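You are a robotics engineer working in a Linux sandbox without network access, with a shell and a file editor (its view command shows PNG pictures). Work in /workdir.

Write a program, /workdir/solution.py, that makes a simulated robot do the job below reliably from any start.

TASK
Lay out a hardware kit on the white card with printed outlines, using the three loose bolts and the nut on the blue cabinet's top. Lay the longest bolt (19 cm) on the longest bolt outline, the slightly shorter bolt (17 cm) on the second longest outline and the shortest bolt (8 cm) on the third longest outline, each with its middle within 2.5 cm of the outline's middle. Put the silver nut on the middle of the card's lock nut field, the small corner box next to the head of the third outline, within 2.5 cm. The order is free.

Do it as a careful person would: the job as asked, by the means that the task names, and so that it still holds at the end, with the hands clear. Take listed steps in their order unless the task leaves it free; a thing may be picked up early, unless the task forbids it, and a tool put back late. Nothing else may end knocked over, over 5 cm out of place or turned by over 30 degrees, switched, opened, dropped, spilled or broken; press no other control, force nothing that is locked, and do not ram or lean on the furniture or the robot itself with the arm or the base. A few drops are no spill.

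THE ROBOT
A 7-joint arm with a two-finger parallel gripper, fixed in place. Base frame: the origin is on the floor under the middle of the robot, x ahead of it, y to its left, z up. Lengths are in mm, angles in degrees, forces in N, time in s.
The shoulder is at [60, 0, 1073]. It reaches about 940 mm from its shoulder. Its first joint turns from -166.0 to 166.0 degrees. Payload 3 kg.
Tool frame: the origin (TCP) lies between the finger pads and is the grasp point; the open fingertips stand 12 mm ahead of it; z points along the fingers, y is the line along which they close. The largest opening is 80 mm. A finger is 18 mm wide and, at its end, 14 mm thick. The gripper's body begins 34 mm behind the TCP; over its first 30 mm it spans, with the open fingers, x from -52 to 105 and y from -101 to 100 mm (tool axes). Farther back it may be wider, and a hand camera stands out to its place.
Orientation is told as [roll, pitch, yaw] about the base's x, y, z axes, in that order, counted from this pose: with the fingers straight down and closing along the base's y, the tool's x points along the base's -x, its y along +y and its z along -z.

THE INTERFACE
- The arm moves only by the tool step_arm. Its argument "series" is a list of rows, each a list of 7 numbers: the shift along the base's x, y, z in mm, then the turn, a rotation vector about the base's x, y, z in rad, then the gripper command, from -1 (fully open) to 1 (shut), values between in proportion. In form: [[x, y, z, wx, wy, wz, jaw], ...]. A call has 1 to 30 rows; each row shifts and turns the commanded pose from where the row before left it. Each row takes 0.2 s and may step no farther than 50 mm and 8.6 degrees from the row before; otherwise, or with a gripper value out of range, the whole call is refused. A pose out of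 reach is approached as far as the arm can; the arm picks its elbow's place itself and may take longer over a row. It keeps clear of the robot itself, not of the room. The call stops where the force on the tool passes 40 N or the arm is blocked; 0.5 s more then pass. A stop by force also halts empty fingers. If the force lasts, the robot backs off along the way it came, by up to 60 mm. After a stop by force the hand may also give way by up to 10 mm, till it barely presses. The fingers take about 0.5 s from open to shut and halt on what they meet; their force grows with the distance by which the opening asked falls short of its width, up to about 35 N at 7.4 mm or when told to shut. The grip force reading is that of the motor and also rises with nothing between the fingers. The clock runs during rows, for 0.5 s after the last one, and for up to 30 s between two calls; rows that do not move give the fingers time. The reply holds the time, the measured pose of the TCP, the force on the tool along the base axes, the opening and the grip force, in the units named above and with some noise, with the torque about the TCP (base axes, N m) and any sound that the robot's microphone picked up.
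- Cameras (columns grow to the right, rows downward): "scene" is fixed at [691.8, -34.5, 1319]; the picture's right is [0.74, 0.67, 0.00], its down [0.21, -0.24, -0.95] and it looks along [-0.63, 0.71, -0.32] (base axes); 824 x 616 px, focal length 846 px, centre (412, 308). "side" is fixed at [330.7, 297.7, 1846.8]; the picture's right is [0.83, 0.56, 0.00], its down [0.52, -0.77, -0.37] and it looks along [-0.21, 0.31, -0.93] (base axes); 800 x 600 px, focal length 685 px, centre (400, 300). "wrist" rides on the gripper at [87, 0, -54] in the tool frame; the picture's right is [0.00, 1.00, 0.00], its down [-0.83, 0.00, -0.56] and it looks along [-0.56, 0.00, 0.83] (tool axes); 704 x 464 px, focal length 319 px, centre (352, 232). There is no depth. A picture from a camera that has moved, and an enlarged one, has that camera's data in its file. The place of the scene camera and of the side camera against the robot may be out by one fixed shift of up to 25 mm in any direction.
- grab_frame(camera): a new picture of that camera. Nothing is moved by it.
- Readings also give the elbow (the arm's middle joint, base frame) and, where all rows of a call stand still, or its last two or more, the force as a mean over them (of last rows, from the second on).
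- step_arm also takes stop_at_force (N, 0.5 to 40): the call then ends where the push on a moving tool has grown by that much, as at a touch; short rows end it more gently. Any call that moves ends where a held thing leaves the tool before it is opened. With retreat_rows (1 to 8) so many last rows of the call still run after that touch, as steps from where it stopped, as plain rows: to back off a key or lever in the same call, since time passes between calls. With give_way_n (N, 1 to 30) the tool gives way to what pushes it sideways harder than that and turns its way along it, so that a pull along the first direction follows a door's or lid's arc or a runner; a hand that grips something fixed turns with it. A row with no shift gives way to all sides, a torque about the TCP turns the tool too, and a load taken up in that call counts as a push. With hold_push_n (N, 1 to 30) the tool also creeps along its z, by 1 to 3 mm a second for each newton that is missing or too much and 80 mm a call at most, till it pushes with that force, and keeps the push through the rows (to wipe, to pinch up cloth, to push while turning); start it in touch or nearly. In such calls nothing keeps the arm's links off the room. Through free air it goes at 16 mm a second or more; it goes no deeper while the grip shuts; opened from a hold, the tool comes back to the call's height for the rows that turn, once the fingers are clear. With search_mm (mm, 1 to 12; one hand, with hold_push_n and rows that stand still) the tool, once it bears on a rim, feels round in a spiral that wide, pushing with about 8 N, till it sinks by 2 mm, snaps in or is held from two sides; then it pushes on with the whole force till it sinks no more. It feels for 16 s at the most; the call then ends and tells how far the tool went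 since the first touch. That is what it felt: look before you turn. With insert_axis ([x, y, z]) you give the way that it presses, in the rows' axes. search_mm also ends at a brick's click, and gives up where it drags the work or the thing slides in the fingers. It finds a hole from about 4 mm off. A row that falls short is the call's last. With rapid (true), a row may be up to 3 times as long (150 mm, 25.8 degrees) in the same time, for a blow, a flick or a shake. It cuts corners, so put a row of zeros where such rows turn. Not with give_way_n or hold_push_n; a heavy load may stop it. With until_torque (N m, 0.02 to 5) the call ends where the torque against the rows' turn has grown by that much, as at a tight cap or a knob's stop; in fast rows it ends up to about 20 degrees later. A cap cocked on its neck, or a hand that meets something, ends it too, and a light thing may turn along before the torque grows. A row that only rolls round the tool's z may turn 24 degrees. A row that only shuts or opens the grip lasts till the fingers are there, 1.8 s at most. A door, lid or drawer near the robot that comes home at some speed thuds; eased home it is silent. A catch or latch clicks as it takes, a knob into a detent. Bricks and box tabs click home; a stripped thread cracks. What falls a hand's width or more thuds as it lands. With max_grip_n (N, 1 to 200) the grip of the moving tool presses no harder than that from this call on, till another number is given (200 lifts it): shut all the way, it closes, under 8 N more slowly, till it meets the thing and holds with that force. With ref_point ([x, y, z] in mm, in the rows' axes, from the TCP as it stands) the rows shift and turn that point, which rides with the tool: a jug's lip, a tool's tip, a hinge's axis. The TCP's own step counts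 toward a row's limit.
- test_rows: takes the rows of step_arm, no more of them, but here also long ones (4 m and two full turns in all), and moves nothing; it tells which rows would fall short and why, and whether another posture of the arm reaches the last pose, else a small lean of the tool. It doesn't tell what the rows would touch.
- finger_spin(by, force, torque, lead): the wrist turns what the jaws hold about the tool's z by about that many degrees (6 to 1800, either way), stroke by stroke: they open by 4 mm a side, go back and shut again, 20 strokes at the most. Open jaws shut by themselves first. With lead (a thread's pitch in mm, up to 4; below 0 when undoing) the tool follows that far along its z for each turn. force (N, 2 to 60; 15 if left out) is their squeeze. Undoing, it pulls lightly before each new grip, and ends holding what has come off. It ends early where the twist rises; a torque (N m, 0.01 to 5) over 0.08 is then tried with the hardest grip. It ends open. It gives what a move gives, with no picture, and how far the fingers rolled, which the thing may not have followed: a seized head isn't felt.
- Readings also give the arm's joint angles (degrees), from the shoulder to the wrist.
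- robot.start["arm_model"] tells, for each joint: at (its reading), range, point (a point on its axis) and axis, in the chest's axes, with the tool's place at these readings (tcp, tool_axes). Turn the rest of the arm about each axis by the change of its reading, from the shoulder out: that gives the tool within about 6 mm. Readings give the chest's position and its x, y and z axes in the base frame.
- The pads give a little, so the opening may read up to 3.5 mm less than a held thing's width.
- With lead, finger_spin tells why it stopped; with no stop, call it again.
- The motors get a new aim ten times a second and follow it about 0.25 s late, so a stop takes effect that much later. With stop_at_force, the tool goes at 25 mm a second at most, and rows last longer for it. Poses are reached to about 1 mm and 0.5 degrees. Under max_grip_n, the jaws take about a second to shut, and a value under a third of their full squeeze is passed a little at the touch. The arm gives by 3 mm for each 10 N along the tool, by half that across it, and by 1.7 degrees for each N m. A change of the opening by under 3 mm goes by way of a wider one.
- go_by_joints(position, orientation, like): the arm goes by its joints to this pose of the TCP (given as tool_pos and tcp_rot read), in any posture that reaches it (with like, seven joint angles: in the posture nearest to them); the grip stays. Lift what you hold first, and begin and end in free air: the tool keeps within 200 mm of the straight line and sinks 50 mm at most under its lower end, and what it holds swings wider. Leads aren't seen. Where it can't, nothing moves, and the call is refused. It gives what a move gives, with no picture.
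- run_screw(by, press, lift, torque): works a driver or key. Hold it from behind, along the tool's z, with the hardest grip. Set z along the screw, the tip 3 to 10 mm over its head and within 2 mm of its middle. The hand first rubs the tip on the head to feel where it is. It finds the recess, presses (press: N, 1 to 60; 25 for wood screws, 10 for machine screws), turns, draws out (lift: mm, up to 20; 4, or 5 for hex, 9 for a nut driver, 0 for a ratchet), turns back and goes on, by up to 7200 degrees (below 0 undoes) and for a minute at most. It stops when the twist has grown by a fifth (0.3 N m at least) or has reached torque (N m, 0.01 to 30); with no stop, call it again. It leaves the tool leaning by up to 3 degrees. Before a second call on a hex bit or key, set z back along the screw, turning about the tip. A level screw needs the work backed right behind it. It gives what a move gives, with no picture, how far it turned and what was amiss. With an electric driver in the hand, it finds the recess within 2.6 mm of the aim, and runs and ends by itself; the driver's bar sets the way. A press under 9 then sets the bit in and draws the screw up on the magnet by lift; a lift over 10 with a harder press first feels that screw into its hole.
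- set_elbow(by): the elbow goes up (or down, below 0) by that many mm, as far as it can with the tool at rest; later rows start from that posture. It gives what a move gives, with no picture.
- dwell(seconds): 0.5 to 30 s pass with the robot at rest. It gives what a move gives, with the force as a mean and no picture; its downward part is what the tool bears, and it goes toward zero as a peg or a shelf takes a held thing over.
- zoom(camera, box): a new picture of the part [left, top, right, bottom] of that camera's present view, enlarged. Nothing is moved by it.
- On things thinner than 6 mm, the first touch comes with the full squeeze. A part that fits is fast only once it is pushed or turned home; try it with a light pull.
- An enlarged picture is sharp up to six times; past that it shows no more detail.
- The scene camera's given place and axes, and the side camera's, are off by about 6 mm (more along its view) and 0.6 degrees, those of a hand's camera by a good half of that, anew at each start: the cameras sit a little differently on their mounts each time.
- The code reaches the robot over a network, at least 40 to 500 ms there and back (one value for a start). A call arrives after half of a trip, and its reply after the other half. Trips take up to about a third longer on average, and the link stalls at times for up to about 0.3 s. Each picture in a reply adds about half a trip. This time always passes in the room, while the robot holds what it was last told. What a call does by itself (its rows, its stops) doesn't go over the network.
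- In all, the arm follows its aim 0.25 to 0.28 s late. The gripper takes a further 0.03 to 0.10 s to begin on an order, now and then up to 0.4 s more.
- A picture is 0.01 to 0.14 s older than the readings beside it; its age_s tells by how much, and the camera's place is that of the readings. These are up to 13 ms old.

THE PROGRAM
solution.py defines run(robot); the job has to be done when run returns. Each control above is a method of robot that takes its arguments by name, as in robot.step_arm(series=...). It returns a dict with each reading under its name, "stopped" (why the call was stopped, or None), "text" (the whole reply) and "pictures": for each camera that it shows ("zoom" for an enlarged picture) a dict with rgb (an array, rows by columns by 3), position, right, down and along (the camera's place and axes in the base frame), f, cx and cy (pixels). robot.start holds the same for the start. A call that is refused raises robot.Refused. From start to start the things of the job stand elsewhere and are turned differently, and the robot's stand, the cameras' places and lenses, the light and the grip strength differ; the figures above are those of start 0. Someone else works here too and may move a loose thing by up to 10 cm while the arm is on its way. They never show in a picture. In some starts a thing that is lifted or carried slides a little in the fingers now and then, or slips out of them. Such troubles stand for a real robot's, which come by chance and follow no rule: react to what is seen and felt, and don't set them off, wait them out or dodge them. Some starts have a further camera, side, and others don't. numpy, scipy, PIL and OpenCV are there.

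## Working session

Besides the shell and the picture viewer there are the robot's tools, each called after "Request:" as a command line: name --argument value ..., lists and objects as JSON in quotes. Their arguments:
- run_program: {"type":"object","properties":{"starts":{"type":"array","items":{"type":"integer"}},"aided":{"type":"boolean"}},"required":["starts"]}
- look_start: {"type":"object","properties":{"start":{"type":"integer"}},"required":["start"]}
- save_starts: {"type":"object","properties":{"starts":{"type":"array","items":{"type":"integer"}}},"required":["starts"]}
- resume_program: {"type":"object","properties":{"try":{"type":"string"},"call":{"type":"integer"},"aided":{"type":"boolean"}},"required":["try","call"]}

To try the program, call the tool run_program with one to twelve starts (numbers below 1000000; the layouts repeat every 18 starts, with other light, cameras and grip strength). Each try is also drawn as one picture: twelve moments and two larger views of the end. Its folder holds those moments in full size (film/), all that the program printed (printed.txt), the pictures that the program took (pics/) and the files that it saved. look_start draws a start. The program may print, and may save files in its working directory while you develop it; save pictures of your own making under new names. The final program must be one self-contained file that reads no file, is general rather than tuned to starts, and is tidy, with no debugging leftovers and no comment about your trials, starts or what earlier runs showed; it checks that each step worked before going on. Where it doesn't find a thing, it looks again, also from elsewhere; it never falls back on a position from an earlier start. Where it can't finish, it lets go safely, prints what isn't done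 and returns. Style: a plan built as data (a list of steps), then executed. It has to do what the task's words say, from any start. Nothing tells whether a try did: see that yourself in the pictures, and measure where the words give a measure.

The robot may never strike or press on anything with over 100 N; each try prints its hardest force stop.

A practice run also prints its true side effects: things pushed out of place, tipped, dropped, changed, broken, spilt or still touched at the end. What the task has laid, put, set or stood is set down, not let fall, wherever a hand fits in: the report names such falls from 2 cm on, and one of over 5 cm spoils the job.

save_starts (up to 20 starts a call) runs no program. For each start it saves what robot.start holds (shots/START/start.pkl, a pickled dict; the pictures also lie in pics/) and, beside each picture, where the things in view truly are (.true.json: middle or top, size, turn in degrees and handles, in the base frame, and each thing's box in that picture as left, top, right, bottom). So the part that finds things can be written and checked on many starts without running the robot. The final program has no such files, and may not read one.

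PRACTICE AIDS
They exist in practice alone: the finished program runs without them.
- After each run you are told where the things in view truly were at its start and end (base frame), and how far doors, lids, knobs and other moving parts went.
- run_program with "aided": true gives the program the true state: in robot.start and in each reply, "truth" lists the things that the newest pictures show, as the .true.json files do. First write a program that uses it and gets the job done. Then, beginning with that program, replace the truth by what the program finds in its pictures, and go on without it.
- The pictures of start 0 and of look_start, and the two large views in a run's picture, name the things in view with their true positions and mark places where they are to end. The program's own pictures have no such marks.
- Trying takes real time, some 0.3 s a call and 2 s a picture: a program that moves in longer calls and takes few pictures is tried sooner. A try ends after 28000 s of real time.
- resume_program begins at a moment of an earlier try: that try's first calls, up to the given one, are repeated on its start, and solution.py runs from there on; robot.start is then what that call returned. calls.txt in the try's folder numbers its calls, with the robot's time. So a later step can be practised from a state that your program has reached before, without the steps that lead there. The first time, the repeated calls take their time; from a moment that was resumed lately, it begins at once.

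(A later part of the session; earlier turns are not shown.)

Request:
run_program --starts '[2003,7351,15626,48210,90417,123457,250001,377778,512346,640093,808085,999331]'

```text
start 2003: the program ran to its end; ended at 206 s after 93 calls; force stops 0; side effects: none; picture: runs/021_start2003/film.png
truly, at the start (base frame, mm): counted extra long bolt middle [461.0, 312.0, 968.0], turned 0.0 degrees; next card extra long bolt field top [549.0, 154.0, 963.0], turned -90.0 degrees; counted long bolt middle [651.0, -47.0, 968.0], turned 0.0 degrees; next card long bolt field top [508.0, 165.0, 963.0], turned -90.0 degrees; spare medium bolt middle [597.0, 145.0, 967.0], turned 90.0 degrees; next card medium bolt field top [468.0, 205.0, 963.0], turned -90.0 degrees; counted lock nut middle [702.0, 8.0, 966.0], turned -178.0 degrees; next card lock nut field top [423.0, 226.0, 963.0], turned -90.0 degrees; next kit card middle [484.0, 150.0, 961.0], turned -90.0 degrees
truly, at the end (base frame, mm): counted extra long bolt middle [550.0, 154.0, 970.0], turned -90.0 degrees; next card extra long bolt field top [550.0, 154.0, 963.0], turned -90.0 degrees; counted long bolt middle [508.0, 170.0, 970.0], turned -90.0 degrees; next card long bolt field top [508.0, 166.0, 963.0], turned -90.0 degrees; spare medium bolt middle [469.0, 201.0, 969.0], turned -90.0 degrees; next card medium bolt field top [468.0, 205.0, 963.0], turned -90.0 degrees; counted lock nut middle [422.0, 226.0, 969.0], turned 180.0 degrees; next card lock nut field top [424.0, 226.0, 963.0], turned -90.0 degrees; next kit card middle [485.0, 150.0, 961.0], turned -90.0 degrees; top parts cabinet drawer middle [466.0, 150.0, 863.0], slid to 0.0 (shut 0.0, open 375.0); second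 parts cabinet drawer middle [466.0, 150.0, 755.0], slid to 0.0 (shut 0.0, open 375.0)
truly, parts that move: top parts cabinet drawer slides from 0 (shut) to 375 (open) mm: 0 at the start, 0 to 0 on the way, 0 at the end; second parts cabinet drawer slides from 0 (shut) to 375 (open) mm: 0 at the start, 0 to 0 on the way, 0 at the end; third parts cabinet drawer slides from 0 (shut) to 375 (open) mm: 0 at the start, 0 to 0 on the way, 0 at the end; fourth parts cabinet drawer slides from 0 (shut) to 375 (open) mm: 0 at the start, 0 to 0 on the way, 0 at the end
done: the longest bolt lies on its outline, 2 mm off
done: the second longest bolt lies on its outline, 4 mm off
done: the shortest bolt lies on its outline, 4 mm off
done: the lock nut lies on its outline, 2 mm off

start 7351: the program ran to its end; ended at 250 s after 102 calls; force stops 0; side effects: none; picture: runs/021_start7351/film.png
truly, at the start (base frame, mm): counted extra long bolt middle [54.0, 721.0, 968.0], turned 45.0 degrees; next card extra long bolt field top [394.0, 504.0, 963.0], turned -45.0 degrees; counted long bolt middle [620.0, 441.0, 968.0], turned 45.0 degrees; next card long bolt field top [357.0, 483.0, 963.0], turned -45.0 degrees; spare medium bolt middle [187.0, 563.0, 967.0], turned 135.0 degrees; next card medium bolt field top [300.0, 483.0, 963.0], turned -45.0 degrees; counted lock nut middle [480.0, 556.0, 966.0], turned -176.0 degrees; next card lock nut field top [254.0, 466.0, 963.0], turned -45.0 degrees; next kit card middle [351.0, 455.0, 961.0], turned -45.0 degrees; top parts cabinet drawer middle [259.0, 471.0, 863.0], slid to 0.0 (shut 0.0, open 375.0)
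truly, at the end (base frame, mm): counted extra long bolt middle [394.0, 505.0, 970.0], turned -44.0 degrees; next card extra long bolt field top [394.0, 504.0, 963.0], turned -45.0 degrees; counted long bolt middle [355.0, 485.0, 970.0], turned -45.0 degrees; next card long bolt field top [357.0, 483.0, 963.0], turned -45.0 degrees; spare medium bolt middle [300.0, 484.0, 969.0], turned -45.0 degrees; next card medium bolt field top [300.0, 483.0, 963.0], turned -45.0 degrees; counted lock nut middle [252.0, 463.0, 969.0], turned -179.0 degrees; next card lock nut field top [254.0, 467.0, 963.0], turned -45.0 degrees; next kit card middle [351.0, 455.0, 961.0], turned -45.0 degrees; top parts cabinet drawer middle [259.0, 471.0, 863.0], slid to 0.0 (shut 0.0, open 375.0); second parts cabinet drawer middle [259.0, 471.0, 755.0], slid to 0.0 (shut 0.0, open 375.0)
truly, parts that move: top parts cabinet drawer slides from 0 (shut) to 375 (open) mm: 0 at the start, 0 to 0 on the way, 0 at the end; second parts cabinet drawer slides from 0 (shut) to 375 (open) mm: 0 at the start, 0 to 0 on the way, 0 at the end; third parts cabinet drawer slides from 0 (shut) to 375 (open) mm: 0 at the start, 0 to 0 on the way, 0 at the end; right store cupboard door turns from 0 (shut) to 105 (open) degrees: 0 at the start, 0 to 0 on the way, 0 at the end
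done: the longest bolt lies on its outline, 1 mm off
done: the second longest bolt lies on its outline, 3 mm off
done: the shortest bolt lies on its outline, 1 mm off
done: the lock nut lies on its outline, 4 mm off

start 15626: the program ran to its end; ended at 197 s after 91 calls; force stops 0; side effects: none; picture: runs/021_start15626/film.png
truly, at the start (base frame, mm): counted extra long bolt middle [350.0, 609.0, 968.0], turned 45.0 degrees; next card extra long bolt field top [380.0, 448.0, 963.0], turned -45.0 degrees; counted long bolt middle [617.0, 378.0, 968.0], turned 45.0 degrees; next card long bolt field top [342.0, 427.0, 963.0], turned -45.0 degrees; spare medium bolt middle [184.0, 681.0, 967.0], turned 135.0 degrees; next card medium bolt field top [286.0, 426.0, 963.0], turned -45.0 degrees; counted lock nut middle [498.0, 430.0, 966.0], turned 140.0 degrees; next card lock nut field top [240.0, 410.0, 963.0], turned -45.0 degrees; next kit card middle [337.0, 399.0, 961.0], turned -45.0 degrees; top parts cabinet drawer middle [258.0, 400.0, 863.0], slid to 0.0 (shut 0.0, open 375.0)
truly, at the end (base frame, mm): counted extra long bolt middle [376.0, 451.0, 970.0], turned -44.0 degrees; next card extra long bolt field top [380.0, 448.0, 963.0], turned -45.0 degrees; counted long bolt middle [342.0, 426.0, 970.0], turned -45.0 degrees; next card long bolt field top [342.0, 427.0, 963.0], turned -45.0 degrees; spare medium bolt middle [284.0, 428.0, 969.0], turned -44.0 degrees; next card medium bolt field top [286.0, 426.0, 963.0], turned -45.0 degrees; counted lock nut middle [239.0, 409.0, 969.0], turned 140.0 degrees; next card lock nut field top [240.0, 410.0, 963.0], turned -45.0 degrees; next kit card middle [337.0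, 399.0, 961.0], turned -45.0 degrees; top parts cabinet drawer middle [258.0, 400.0, 863.0], slid to 0.0 (shut 0.0, open 375.0)
truly, parts that move: top parts cabinet drawer slides from 0 (shut) to 375 (open) mm: 0 at the start, 0 to 0 on the way, 0 at the end
done: the longest bolt lies on its outline, 6 mm off
done: the second longest bolt lies on its outline, 2 mm off
done: the shortest bolt lies on its outline, 3 mm off
done: the lock nut lies on its outline, 2 mm off

start 48210: the program ran to its end; ended at 193 s after 92 calls; force stops 0; side effects: none; picture: runs/021_start48210/film.png
truly, at the start (base frame, mm): counted extra long bolt middle [658.0, 369.0, 968.0], turned 0.0 degrees; next card extra long bolt field top [635.0, 19.0, 963.0], turned -90.0 degrees; counted long bolt middle [689.0, -168.0, 968.0], turned 0.0 degrees; next card long bolt field top [594.0, 30.0, 963.0], turned -90.0 degrees; spare medium bolt middle [681.0, -55.0, 967.0], turned 90.0 degrees; next card medium bolt field top [554.0, 70.0, 963.0], turned -90.0 degrees; counted lock nut middle [716.0, -39.0, 966.0], turned -99.0 degrees; next card lock nut field top [509.0, 91.0, 963.0], turned -90.0 degrees; next kit card middle [570.0, 15.0, 961.0], turned -90.0 degrees; top parts cabinet drawer middle [516.0, 100.0, 863.0], slid to 0.0 (shut 0.0, open 375.0)
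truly, at the end (base frame, mm): counted extra long bolt middle [635.0, 19.0, 970.0], turned -90.0 degrees; next card extra long bolt field top [635.0, 19.0, 963.0], turned -90.0 degrees; counted long bolt middle [594.0, 33.0, 970.0], turned -90.0 degrees; next card long bolt field top [594.0, 31.0, 963.0], turned -90.0 degrees; spare medium bolt middle [553.0, 70.0, 969.0], turned -90.0 degrees; next card medium bolt field top [554.0, 70.0, 963.0], turned -90.0 degrees; counted lock nut middle [505.0, 93.0, 969.0], turned -101.0 degrees; next card lock nut field top [509.0, 92.0, 963.0], turned -90.0 degrees; next kit card middle [570.0, 15.0, 961.0], turned -90.0 degrees; top parts cabinet drawer middle [516.0, 100.0, 863.0], slid to 0.0 (shut 0.0, open 375.0); second parts cabinet drawer middle [516.0, 100.0, 755.0], slid to 0.0 (shut 0.0, open 375.0)
truly, parts that move: top parts cabinet drawer slides from 0 (shut) to 375 (open) mm: 0 at the start, 0 to 0 on the way, 0 at the end; second parts cabinet drawer slides from 0 (shut) to 375 (open) mm: 0 at the start, 0 to 0 on the way, 0 at the end; third parts cabinet drawer slides from 0 (shut) to 375 (open) mm: 0 at the start, 0 to 0 on the way, 0 at the end; fourth parts cabinet drawer slides from 0 (shut) to 375 (open) mm: 0 at the start, 0 to 0 on the way, 0 at the end
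done: the longest bolt lies on its outline, 1 mm off
done: the second longest bolt lies on its outline, 2 mm off
done: the shortest bolt lies on its outline, 2 mm off
done: the lock nut lies on its outline, 5 mm off

start 90417: the program ran to its end; ended at 189 s after 91 calls; force stops 0; side effects: none; picture: runs/021_start90417/film.png
truly, at the start (base frame, mm): counted extra long bolt middle [592.0, 350.0, 968.0], turned 0.0 degrees; next card extra long bolt field top [585.0, 0.0, 963.0], turned -90.0 degrees; counted long bolt middle [568.0, -182.0, 968.0], turned 0.0 degrees; next card long bolt field top [544.0, 11.0, 963.0], turned -90.0 degrees; spare medium bolt middle [636.0, 132.0, 967.0], turned 90.0 degrees; next card medium bolt field top [504.0, 51.0, 963.0], turned -90.0 degrees; counted lock nut middle [637.0, -125.0, 966.0], turned -108.0 degrees; next card lock nut field top [459.0, 72.0, 963.0], turned -90.0 degrees; next kit card middle [520.0, -4.0, 961.0], turned -90.0 degrees; top parts cabinet drawer middle [466.0, 100.0, 863.0], slid to 0.0 (shut 0.0, open 375.0)
truly, at the end (base frame, mm): counted extra long bolt middle [586.0, 5.0, 970.0], turned -89.0 degrees; next card extra long bolt field top [586.0, 0.0, 963.0], turned -90.0 degrees; counted long bolt middle [545.0, 12.0, 970.0], turned -90.0 degrees; next card long bolt field top [544.0, 11.0, 963.0], turned -90.0 degrees; spare medium bolt middle [505.0, 52.0, 969.0], turned -90.0 degrees; next card medium bolt field top [504.0, 51.0, 963.0], turned -90.0 degrees; counted lock nut middle [458.0, 74.0, 969.0], turned -108.0 degrees; next card lock nut field top [460.0, 72.0, 963.0], turned -90.0 degrees; next kit card middle [521.0, -4.0, 961.0],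 turned -90.0 degrees; top parts cabinet drawer middle [466.0, 100.0, 863.0], slid to 0.0 (shut 0.0, open 375.0); second parts cabinet drawer middle [466.0, 100.0, 755.0], slid to 0.0 (shut 0.0, open 375.0)
truly, parts that move: top parts cabinet drawer slides from 0 (shut) to 375 (open) mm: 0 at the start, 0 to 0 on the way, 0 at the end; second parts cabinet drawer slides from 0 (shut) to 375 (open) mm: 0 at the start, 0 to 0 on the way, 0 at the end; third parts cabinet drawer slides from 0 (shut) to 375 (open) mm: 0 at the start, 0 to 0 on the way, 0 at the end; fourth parts cabinet drawer slides from 0 (shut) to 375 (open) mm: 0 at the start, 0 to 0 on the way, 0 at the end
done: the longest bolt lies on its outline, 5 mm off
done: the second longest bolt lies on its outline, 1 mm off
done: the shortest bolt lies on its outline, 0 mm off
done: the lock nut lies on its outline, 2 mm off

start 123457: the program ran to its end; ended at 206 s after 92 calls; force stops 0; side effects: none; picture: runs/021_start123457/film.png
truly, at the start (base frame, mm): counted extra long bolt middle [254.0, 634.0, 968.0], turned 45.0 degrees; next card extra long bolt field top [374.0, 454.0, 963.0], turned -45.0 degrees; counted long bolt middle [445.0, 306.0, 968.0], turned 45.0 degrees; next card long bolt field top [336.0, 433.0, 963.0], turned -45.0 degrees; spare medium bolt middle [167.0, 681.0, 967.0], turned 135.0 degrees; next card medium bolt field top [280.0, 433.0, 963.0], turned -45.0 degrees; counted lock nut middle [506.0, 425.0, 966.0], turned -5.0 degrees; next card lock nut field top [233.0, 416.0, 963.0], turned -45.0 degrees; next kit card middle [330.0, 405.0, 961.0], turned -45.0 degrees; top parts cabinet drawer middle [259.0, 400.0, 863.0],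 slid to 0.0 (shut 0.0, open 375.0)
truly, at the end (base frame, mm): counted extra long bolt middle [372.0, 456.0, 970.0], turned -45.0 degrees; next card extra long bolt field top [374.0, 454.0, 963.0], turned -45.0 degrees; counted long bolt middle [336.0, 433.0, 970.0], turned -45.0 degrees; next card long bolt field top [336.0, 433.0, 963.0], turned -45.0 degrees; spare medium bolt middle [281.0, 433.0, 969.0], turned -44.0 degrees; next card medium bolt field top [280.0, 433.0, 963.0], turned -45.0 degrees; counted lock nut middle [232.0, 415.0, 969.0], turned -14.0 degrees; next card lock nut field top [234.0, 416.0, 963.0], turned -45.0 degrees; next kit card middle [330.0, 405.0, 961.0], turned -45.0 degrees; top parts cabinet drawer middle [259.0, 400.0, 863.0], slid to 0.0 (shut 0.0, open 375.0); second parts cabinet drawer middle [259.0, 400.0, 755.0], slid to 0.0 (shut 0.0, open 375.0)
truly, parts that move: top parts cabinet drawer slides from 0 (shut) to 375 (open) mm: 0 at the start, 0 to 0 on the way, 0 at the end; second parts cabinet drawer slides from 0 (shut) to 375 (open) mm: 0 at the start, 0 to 0 on the way, 0 at the end; third parts cabinet drawer slides from 0 (shut) to 375 (open) mm: 0 at the start, 0 to 0 on the way, 0 at the end; fourth parts cabinet drawer slides from 0 (shut) to 375 (open) mm: 0 at the start, 0 to 0 on the way, 0 at the end
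done: the longest bolt lies on its outline, 3 mm off
done: the second longest bolt lies on its outline, 1 mm off
done: the shortest bolt lies on its outline, 0 mm off
done: the lock nut lies on its outline, 2 mm off

start 250001: the program ran to its end; ended at 197 s after 91 calls; force stops 0; side effects: none; picture: runs/021_start250001/film.png
truly, at the start (base frame, mm): counted extra long bolt middle [117.0, 591.0, 968.0], turned 45.0 degrees; next card extra long bolt field top [319.0, 537.0, 963.0], turned -45.0 degrees; counted long bolt middle [482.0, 419.0, 968.0], turned 45.0 degrees; next card long bolt field top [282.0, 516.0, 963.0], turned -45.0 degrees; spare medium bolt middle [344.0, 692.0, 967.0], turned 135.0 degrees; next card medium bolt field top [225.0, 515.0, 963.0], turned -45.0 degrees; counted lock nut middle [480.0, 498.0, 966.0], turned 55.0 degrees; next card lock nut field top [179.0, 499.0, 963.0], turned -45.0 degrees; next kit card middle [276.0, 488.0, 961.0], turned -45.0 degrees
truly, at the end (base frame, mm): counted extra long bolt middle [319.0, 538.0, 970.0], turned -45.0 degrees; next card extra long bolt field top [319.0, 537.0, 963.0], turned -45.0 degrees; counted long bolt middle [281.0, 518.0, 970.0], turned -45.0 degrees; next card long bolt field top [282.0, 516.0, 963.0], turned -45.0 degrees; spare medium bolt middle [225.0, 515.0, 969.0], turned -46.0 degrees; next card medium bolt field top [225.0, 515.0, 963.0], turned -45.0 degrees; counted lock nut middle [179.0, 499.0, 969.0], turned 44.0 degrees; next card lock nut field top [179.0, 499.0, 963.0], turned -45.0 degrees; next kit card middle [276.0, 488.0, 961.0], turned -45.0 degrees; top parts cabinet drawer middle [259.0, 471.0, 863.0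], slid to 0.0 (shut 0.0, open 375.0)
truly, parts that move: top parts cabinet drawer slides from 0 (shut) to 375 (open) mm: 0 at the start, 0 to 0 on the way, 0 at the end
done: the longest bolt lies on its outline, 1 mm off
done: the second longest bolt lies on its outline, 2 mm off
done: the shortest bolt lies on its outline, 1 mm off
done: the lock nut lies on its outline, 1 mm off

start 377778: the program ran to its end; ended at 241 s after 104 calls; force stops 0; side effects: none; picture: runs/021_start377778/film.png
truly, at the start (base frame, mm): counted extra long bolt middle [722.0, 367.0, 968.0], turned 0.0 degrees; next card extra long bolt field top [748.0, 154.0, 963.0], turned -90.0 degrees; counted long bolt middle [624.0, -133.0, 968.0], turned 0.0 degrees; next card long bolt field top [707.0, 165.0, 963.0], turned -90.0 degrees; spare medium bolt middle [807.0, 115.0, 967.0], turned 90.0 degrees; next card medium bolt field top [667.0, 205.0, 963.0], turned -90.0 degrees; counted lock nut middle [855.0, -9.0, 966.0], turned -163.0 degrees; next card lock nut field top [622.0, 226.0, 963.0], turned -90.0 degrees; next kit card middle [683.0, 150.0, 961.0], turned -90.0 degrees; top parts cabinet drawer middle [566.0, 150.0, 863.0], slid to 0.0 (shut 0.0, open 375.0)
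truly, at the end (base frame, mm): counted extra long bolt middle [747.0, 155.0, 970.0], turned -90.0 degrees; next card extra long bolt field top [748.0, 154.0, 963.0], turned -90.0 degrees; counted long bolt middle [706.0, 165.0, 970.0], turned -90.0 degrees; next card long bolt field top [707.0, 165.0, 963.0], turned -90.0 degrees; spare medium bolt middle [666.0, 207.0, 969.0], turned -90.0 degrees; next card medium bolt field top [667.0, 205.0, 963.0], turned -90.0 degrees; counted lock nut middle [619.0, 228.0, 969.0], turned -178.0 degrees; next card lock nut field top [622.0, 226.0, 963.0], turned -90.0 degrees; next kit card middle [683.0, 150.0, 961.0], turned -90.0 degrees; top parts cabinet drawer middle [566.0, 150.0, 863.0], slid to 0.0 (shut 0.0, open 375.0)
truly, parts that move: top parts cabinet drawer slides from 0 (shut) to 375 (open) mm: 0 at the start, 0 to 0 on the way, 0 at the end
done: the longest bolt lies on its outline, 2 mm off
done: the second longest bolt lies on its outline, 2 mm off
done: the shortest bolt lies on its outline, 1 mm off
done: the lock nut lies on its outline, 3 mm off

start 512346: the program ran to its end; ended at 246 s after 104 calls; force stops 0; side effects: none; picture: runs/021_start512346/film.png
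truly, at the start (base frame, mm): counted extra long bolt middle [722.0, 367.0, 968.0], turned 0.0 degrees; next card extra long bolt field top [748.0, 154.0, 963.0], turned -90.0 degrees; counted long bolt middle [624.0, -133.0, 968.0], turned 0.0 degrees; next card long bolt field top [707.0, 165.0, 963.0], turned -90.0 degrees; spare medium bolt middle [807.0, 115.0, 967.0], turned 90.0 degrees; next card medium bolt field top [667.0, 205.0, 963.0], turned -90.0 degrees; counted lock nut middle [855.0, -9.0, 966.0], turned -163.0 degrees; next card lock nut field top [622.0, 226.0, 963.0], turned -90.0 degrees; next kit card middle [683.0, 150.0, 961.0], turned -90.0 degrees; top parts cabinet drawer middle [566.0, 150.0, 863.0], slid to 0.0 (shut 0.0, open 375.0)
truly, at the end (base frame, mm): counted extra long bolt middle [748.0, 155.0, 970.0], turned -90.0 degrees; next card extra long bolt field top [748.0, 154.0, 963.0], turned -90.0 degrees; counted long bolt middle [706.0, 167.0, 970.0], turned -90.0 degrees; next card long bolt field top [707.0, 165.0, 963.0], turned -90.0 degrees; spare medium bolt middle [668.0, 207.0, 969.0], turned -90.0 degrees; next card medium bolt field top [667.0, 205.0, 963.0], turned -90.0 degrees; counted lock nut middle [620.0, 226.0, 969.0], turned -179.0 degrees; next card lock nut field top [622.0, 226.0, 963.0], turned -90.0 degrees; next kit card middle [683.0, 150.0, 961.0], turned -90.0 degrees; top parts cabinet drawer middle [566.0, 150.0, 863.0], slid to 0.0 (shut 0.0, open 375.0)
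truly, parts that move: top parts cabinet drawer slides from 0 (shut) to 375 (open) mm: 0 at the start, 0 to 0 on the way, 0 at the end
done: the longest bolt lies on its outline, 1 mm off
done: the second longest bolt lies on its outline, 1 mm off
done: the shortest bolt lies on its outline, 1 mm off
done: the lock nut lies on its outline, 3 mm off

start 640093: the program ran to its end; ended at 203 s after 94 calls; force stops 0; side effects: none; picture: runs/021_start640093/film.png
truly, at the start (base frame, mm): counted extra long bolt middle [254.0, 634.0, 968.0], turned 45.0 degrees; next card extra long bolt field top [374.0, 454.0, 963.0], turned -45.0 degrees; counted long bolt middle [445.0, 306.0, 968.0], turned 45.0 degrees; next card long bolt field top [336.0, 433.0, 963.0], turned -45.0 degrees; spare medium bolt middle [167.0, 681.0, 967.0], turned 135.0 degrees; next card medium bolt field top [280.0, 433.0, 963.0], turned -45.0 degrees; counted lock nut middle [506.0, 425.0, 966.0], turned -5.0 degrees; next card lock nut field top [233.0, 416.0, 963.0], turned -45.0 degrees; next kit card middle [330.0, 405.0, 961.0], turned -45.0 degrees
truly, at the end (base frame, mm): counted extra long bolt middle [370.0, 458.0, 970.0], turned -44.0 degrees; next card extra long bolt field top [373.0, 456.0, 963.0], turned -45.0 degrees; counted long bolt middle [334.0, 436.0, 970.0], turned -45.0 degrees; next card long bolt field top [336.0, 434.0, 963.0], turned -45.0 degrees; spare medium bolt middle [278.0, 434.0, 969.0], turned -45.0 degrees; next card medium bolt field top [279.0, 434.0, 963.0], turned -45.0 degrees; counted lock nut middle [231.0, 412.0, 969.0], turned -15.0 degrees; next card lock nut field top [233.0, 418.0, 963.0], turned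 -45.0 degrees; next kit card middle [330.0, 407.0, 961.0], turned -45.0 degrees; top parts cabinet drawer middle [258.0, 400.0, 863.0], slid to 0.0 (shut 0.0, open 375.0); second parts cabinet drawer middle [258.0, 400.0, 755.0], slid to 0.0 (shut 0.0, open 375.0)
truly, parts that move: top parts cabinet drawer slides from 0 (shut) to 375 (open) mm: 0 at the start, 0 to 0 on the way, 0 at the end; second parts cabinet drawer slides from 0 (shut) to 375 (open) mm: 0 at the start, 0 to 0 on the way, 0 at the end; third parts cabinet drawer slides from 0 (shut) to 375 (open) mm: 0 at the start, 0 to 0 on the way, 0 at the end
done: the longest bolt lies on its outline, 5 mm off
done: the second longest bolt lies on its outline, 3 mm off
done: the shortest bolt lies on its outline, 3 mm off
done: the lock nut lies on its outline, 7 mm off

start 808085: the program ran to its end; ended at 225 s after 103 calls; force stops 0; side effects: none; picture: runs/021_start808085/film.png
truly, at the start (base frame, mm): counted extra long bolt middle [282.0, 634.0, 968.0], turned 45.0 degrees; next card extra long bolt field top [411.0, 558.0, 963.0], turned -45.0 degrees; counted long bolt middle [634.0, 388.0, 968.0], turned 45.0 degrees; next card long bolt field top [374.0, 537.0, 963.0], turned -45.0 degrees; spare medium bolt middle [286.0, 784.0, 967.0], turned 135.0 degrees; next card medium bolt field top [317.0, 537.0, 963.0], turned -45.0 degrees; counted lock nut middle [594.0, 495.0, 966.0], turned -34.0 degrees; next card lock nut field top [271.0, 520.0, 963.0], turned -45.0 degrees; next kit card middle [368.0, 509.0, 961.0], turned -45.0 degrees; top parts cabinet drawer middle [294.0, 435.0, 863.0], slid to 0.0 (shut 0.0, open 375.0)
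truly, at the end (base frame, mm): counted extra long bolt middle [409.0, 560.0, 970.0], turned -45.0 degrees; next card extra long bolt field top [411.0, 558.0, 963.0], turned -45.0 degrees; counted long bolt middle [373.0, 540.0, 970.0], turned -45.0 degrees; next card long bolt field top [374.0, 537.0, 963.0], turned -45.0 degrees; spare medium bolt middle [317.0, 537.0, 969.0], turned -45.0 degrees; next card medium bolt field top [317.0, 537.0, 963.0], turned -45.0 degrees; counted lock nut middle [269.0, 517.0, 969.0], turned -14.0 degrees; next card lock nut field top [271.0, 520.0, 963.0], turned -45.0 degrees; next kit card middle [368.0, 509.0, 961.0], turned -45.0 degrees; top parts cabinet drawer middle [294.0, 435.0, 863.0], slid to 0.0 (shut 0.0, open 375.0); second parts cabinet drawer middle [294.0, 435.0, 755.0], slid to 0.0 (shut 0.0, open 375.0)
truly, parts that move: top parts cabinet drawer slides from 0 (shut) to 375 (open) mm: 0 at the start, 0 to 0 on the way, 0 at the end; second parts cabinet drawer slides from 0 (shut) to 375 (open) mm: 0 at the start, 0 to 0 on the way, 0 at the end; third parts cabinet drawer slides from 0 (shut) to 375 (open) mm: 0 at the start, 0 to 0 on the way, 0 at the end; fourth parts cabinet drawer slides from 0 (shut) to 375 (open) mm: 0 at the start, 0 to 0 on the way, 0 at the end
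done: the longest bolt lies on its outline, 3 mm off
done: the second longest bolt lies on its outline, 3 mm off
done: the shortest bolt lies on its outline, 1 mm off
done: the lock nut lies on its outline, 4 mm off

start 999331: the program ran to its end; ended at 226 s after 101 calls; force stops 0; side effects: none; picture: runs/021_start999331/film.png
truly, at the start (base frame, mm): counted extra long bolt middle [54.0, 721.0, 968.0], turned 45.0 degrees; next card extra long bolt field top [394.0, 504.0, 963.0], turned -45.0 degrees; counted long bolt middle [620.0, 441.0, 968.0], turned 45.0 degrees; next card long bolt field top [357.0, 483.0, 963.0], turned -45.0 degrees; spare medium bolt middle [187.0, 563.0, 967.0], turned 135.0 degrees; next card medium bolt field top [300.0, 483.0, 963.0], turned -45.0 degrees; counted lock nut middle [480.0, 556.0, 966.0], turned -176.0 degrees; next card lock nut field top [254.0, 466.0, 963.0], turned -45.0 degrees; next kit card middle [351.0, 455.0, 961.0], turned -45.0 degrees; top parts cabinet drawer middle [259.0, 471.0, 863.0], slid to 0.0 (shut 0.0, open 375.0)
truly, at the end (base frame, mm): counted extra long bolt middle [392.0, 506.0, 970.0], turned -45.0 degrees; next card extra long bolt field top [394.0, 505.0, 963.0], turned -45.0 degrees; counted long bolt middle [356.0, 485.0, 970.0], turned -45.0 degrees; next card long bolt field top [357.0, 484.0, 963.0], turned -45.0 degrees; spare medium bolt middle [301.0, 483.0, 969.0], turned -46.0 degrees; next card medium bolt field top [300.0, 483.0, 963.0], turned -45.0 degrees; counted lock nut middle [254.0, 465.0, 969.0], turned 180.0 degrees; next card lock nut field top [254.0, 467.0, 963.0], turned -45.0 degrees; next kit card middle [351.0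, 456.0, 961.0], turned -45.0 degrees; top parts cabinet drawer middle [259.0, 471.0, 863.0], slid to 0.0 (shut 0.0, open 375.0); second parts cabinet drawer middle [259.0, 471.0, 755.0], slid to 0.0 (shut 0.0, open 375.0)
truly, parts that move: top parts cabinet drawer slides from 0 (shut) to 375 (open) mm: 0 at the start, 0 to 0 on the way, 0 at the end; second parts cabinet drawer slides from 0 (shut) to 375 (open) mm: 0 at the start, 0 to 0 on the way, 0 at the end; third parts cabinet drawer slides from 0 (shut) to 375 (open) mm: 0 at the start, 0 to 0 on the way, 0 at the end; fourth parts cabinet drawer slides from 0 (shut) to 375 (open) mm: 0 at the start, 0 to 0 on the way, 0 at the end; right store cupboard door turns from 0 (shut) to 105 (open) degrees: 0 at the start, 0 to 0 on the way, 0 at the end
done: the longest bolt lies on its outline, 3 mm off
done: the second longest bolt lies on its outline, 1 mm off
done: the shortest bolt lies on its outline, 1 mm off
done: the lock nut lies on its outline, 3 mm off
```

View /workdir/runs/021_start640093/film.png

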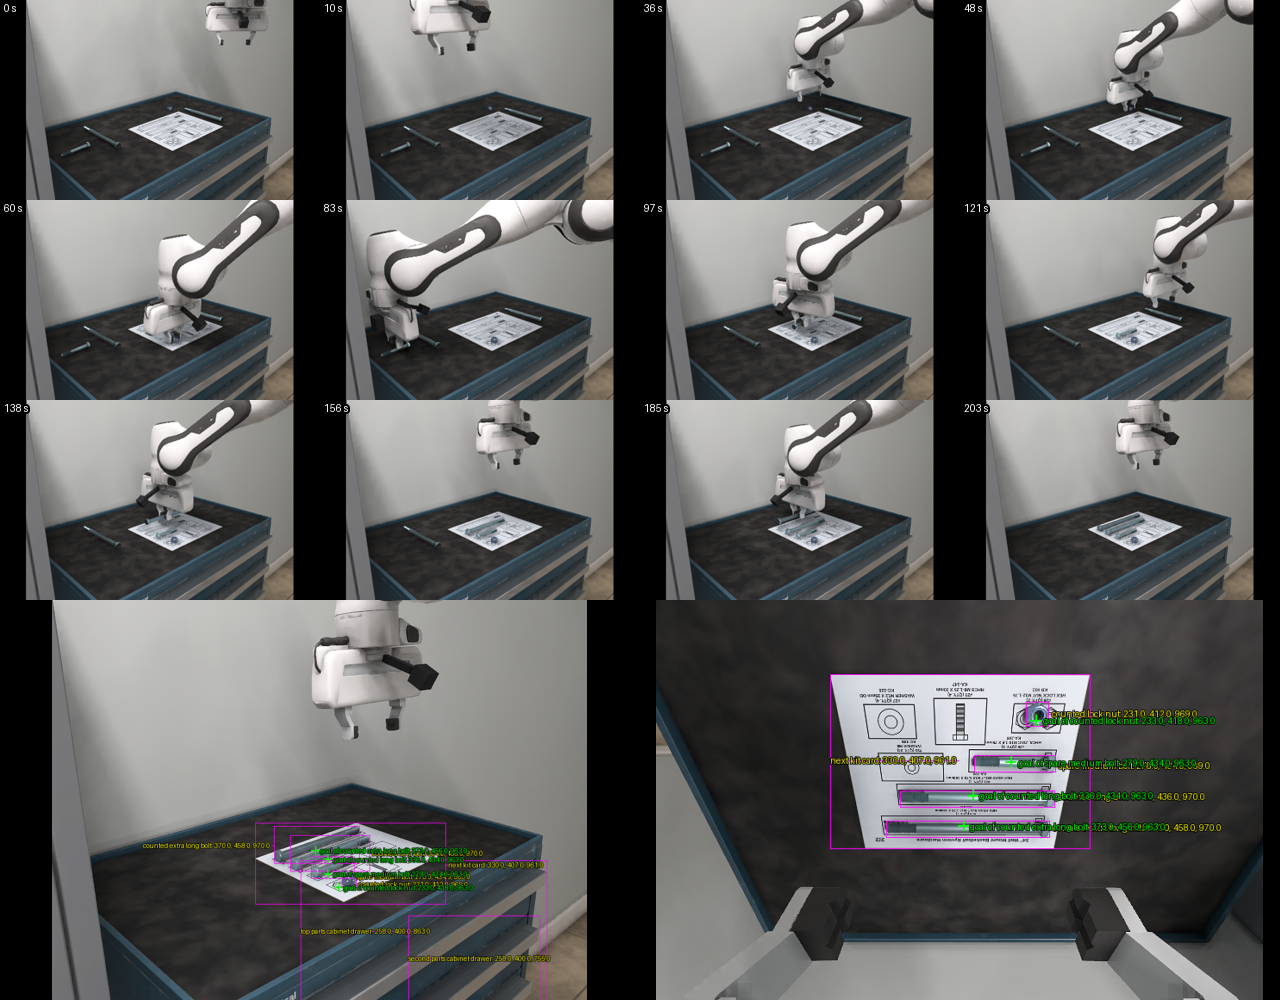

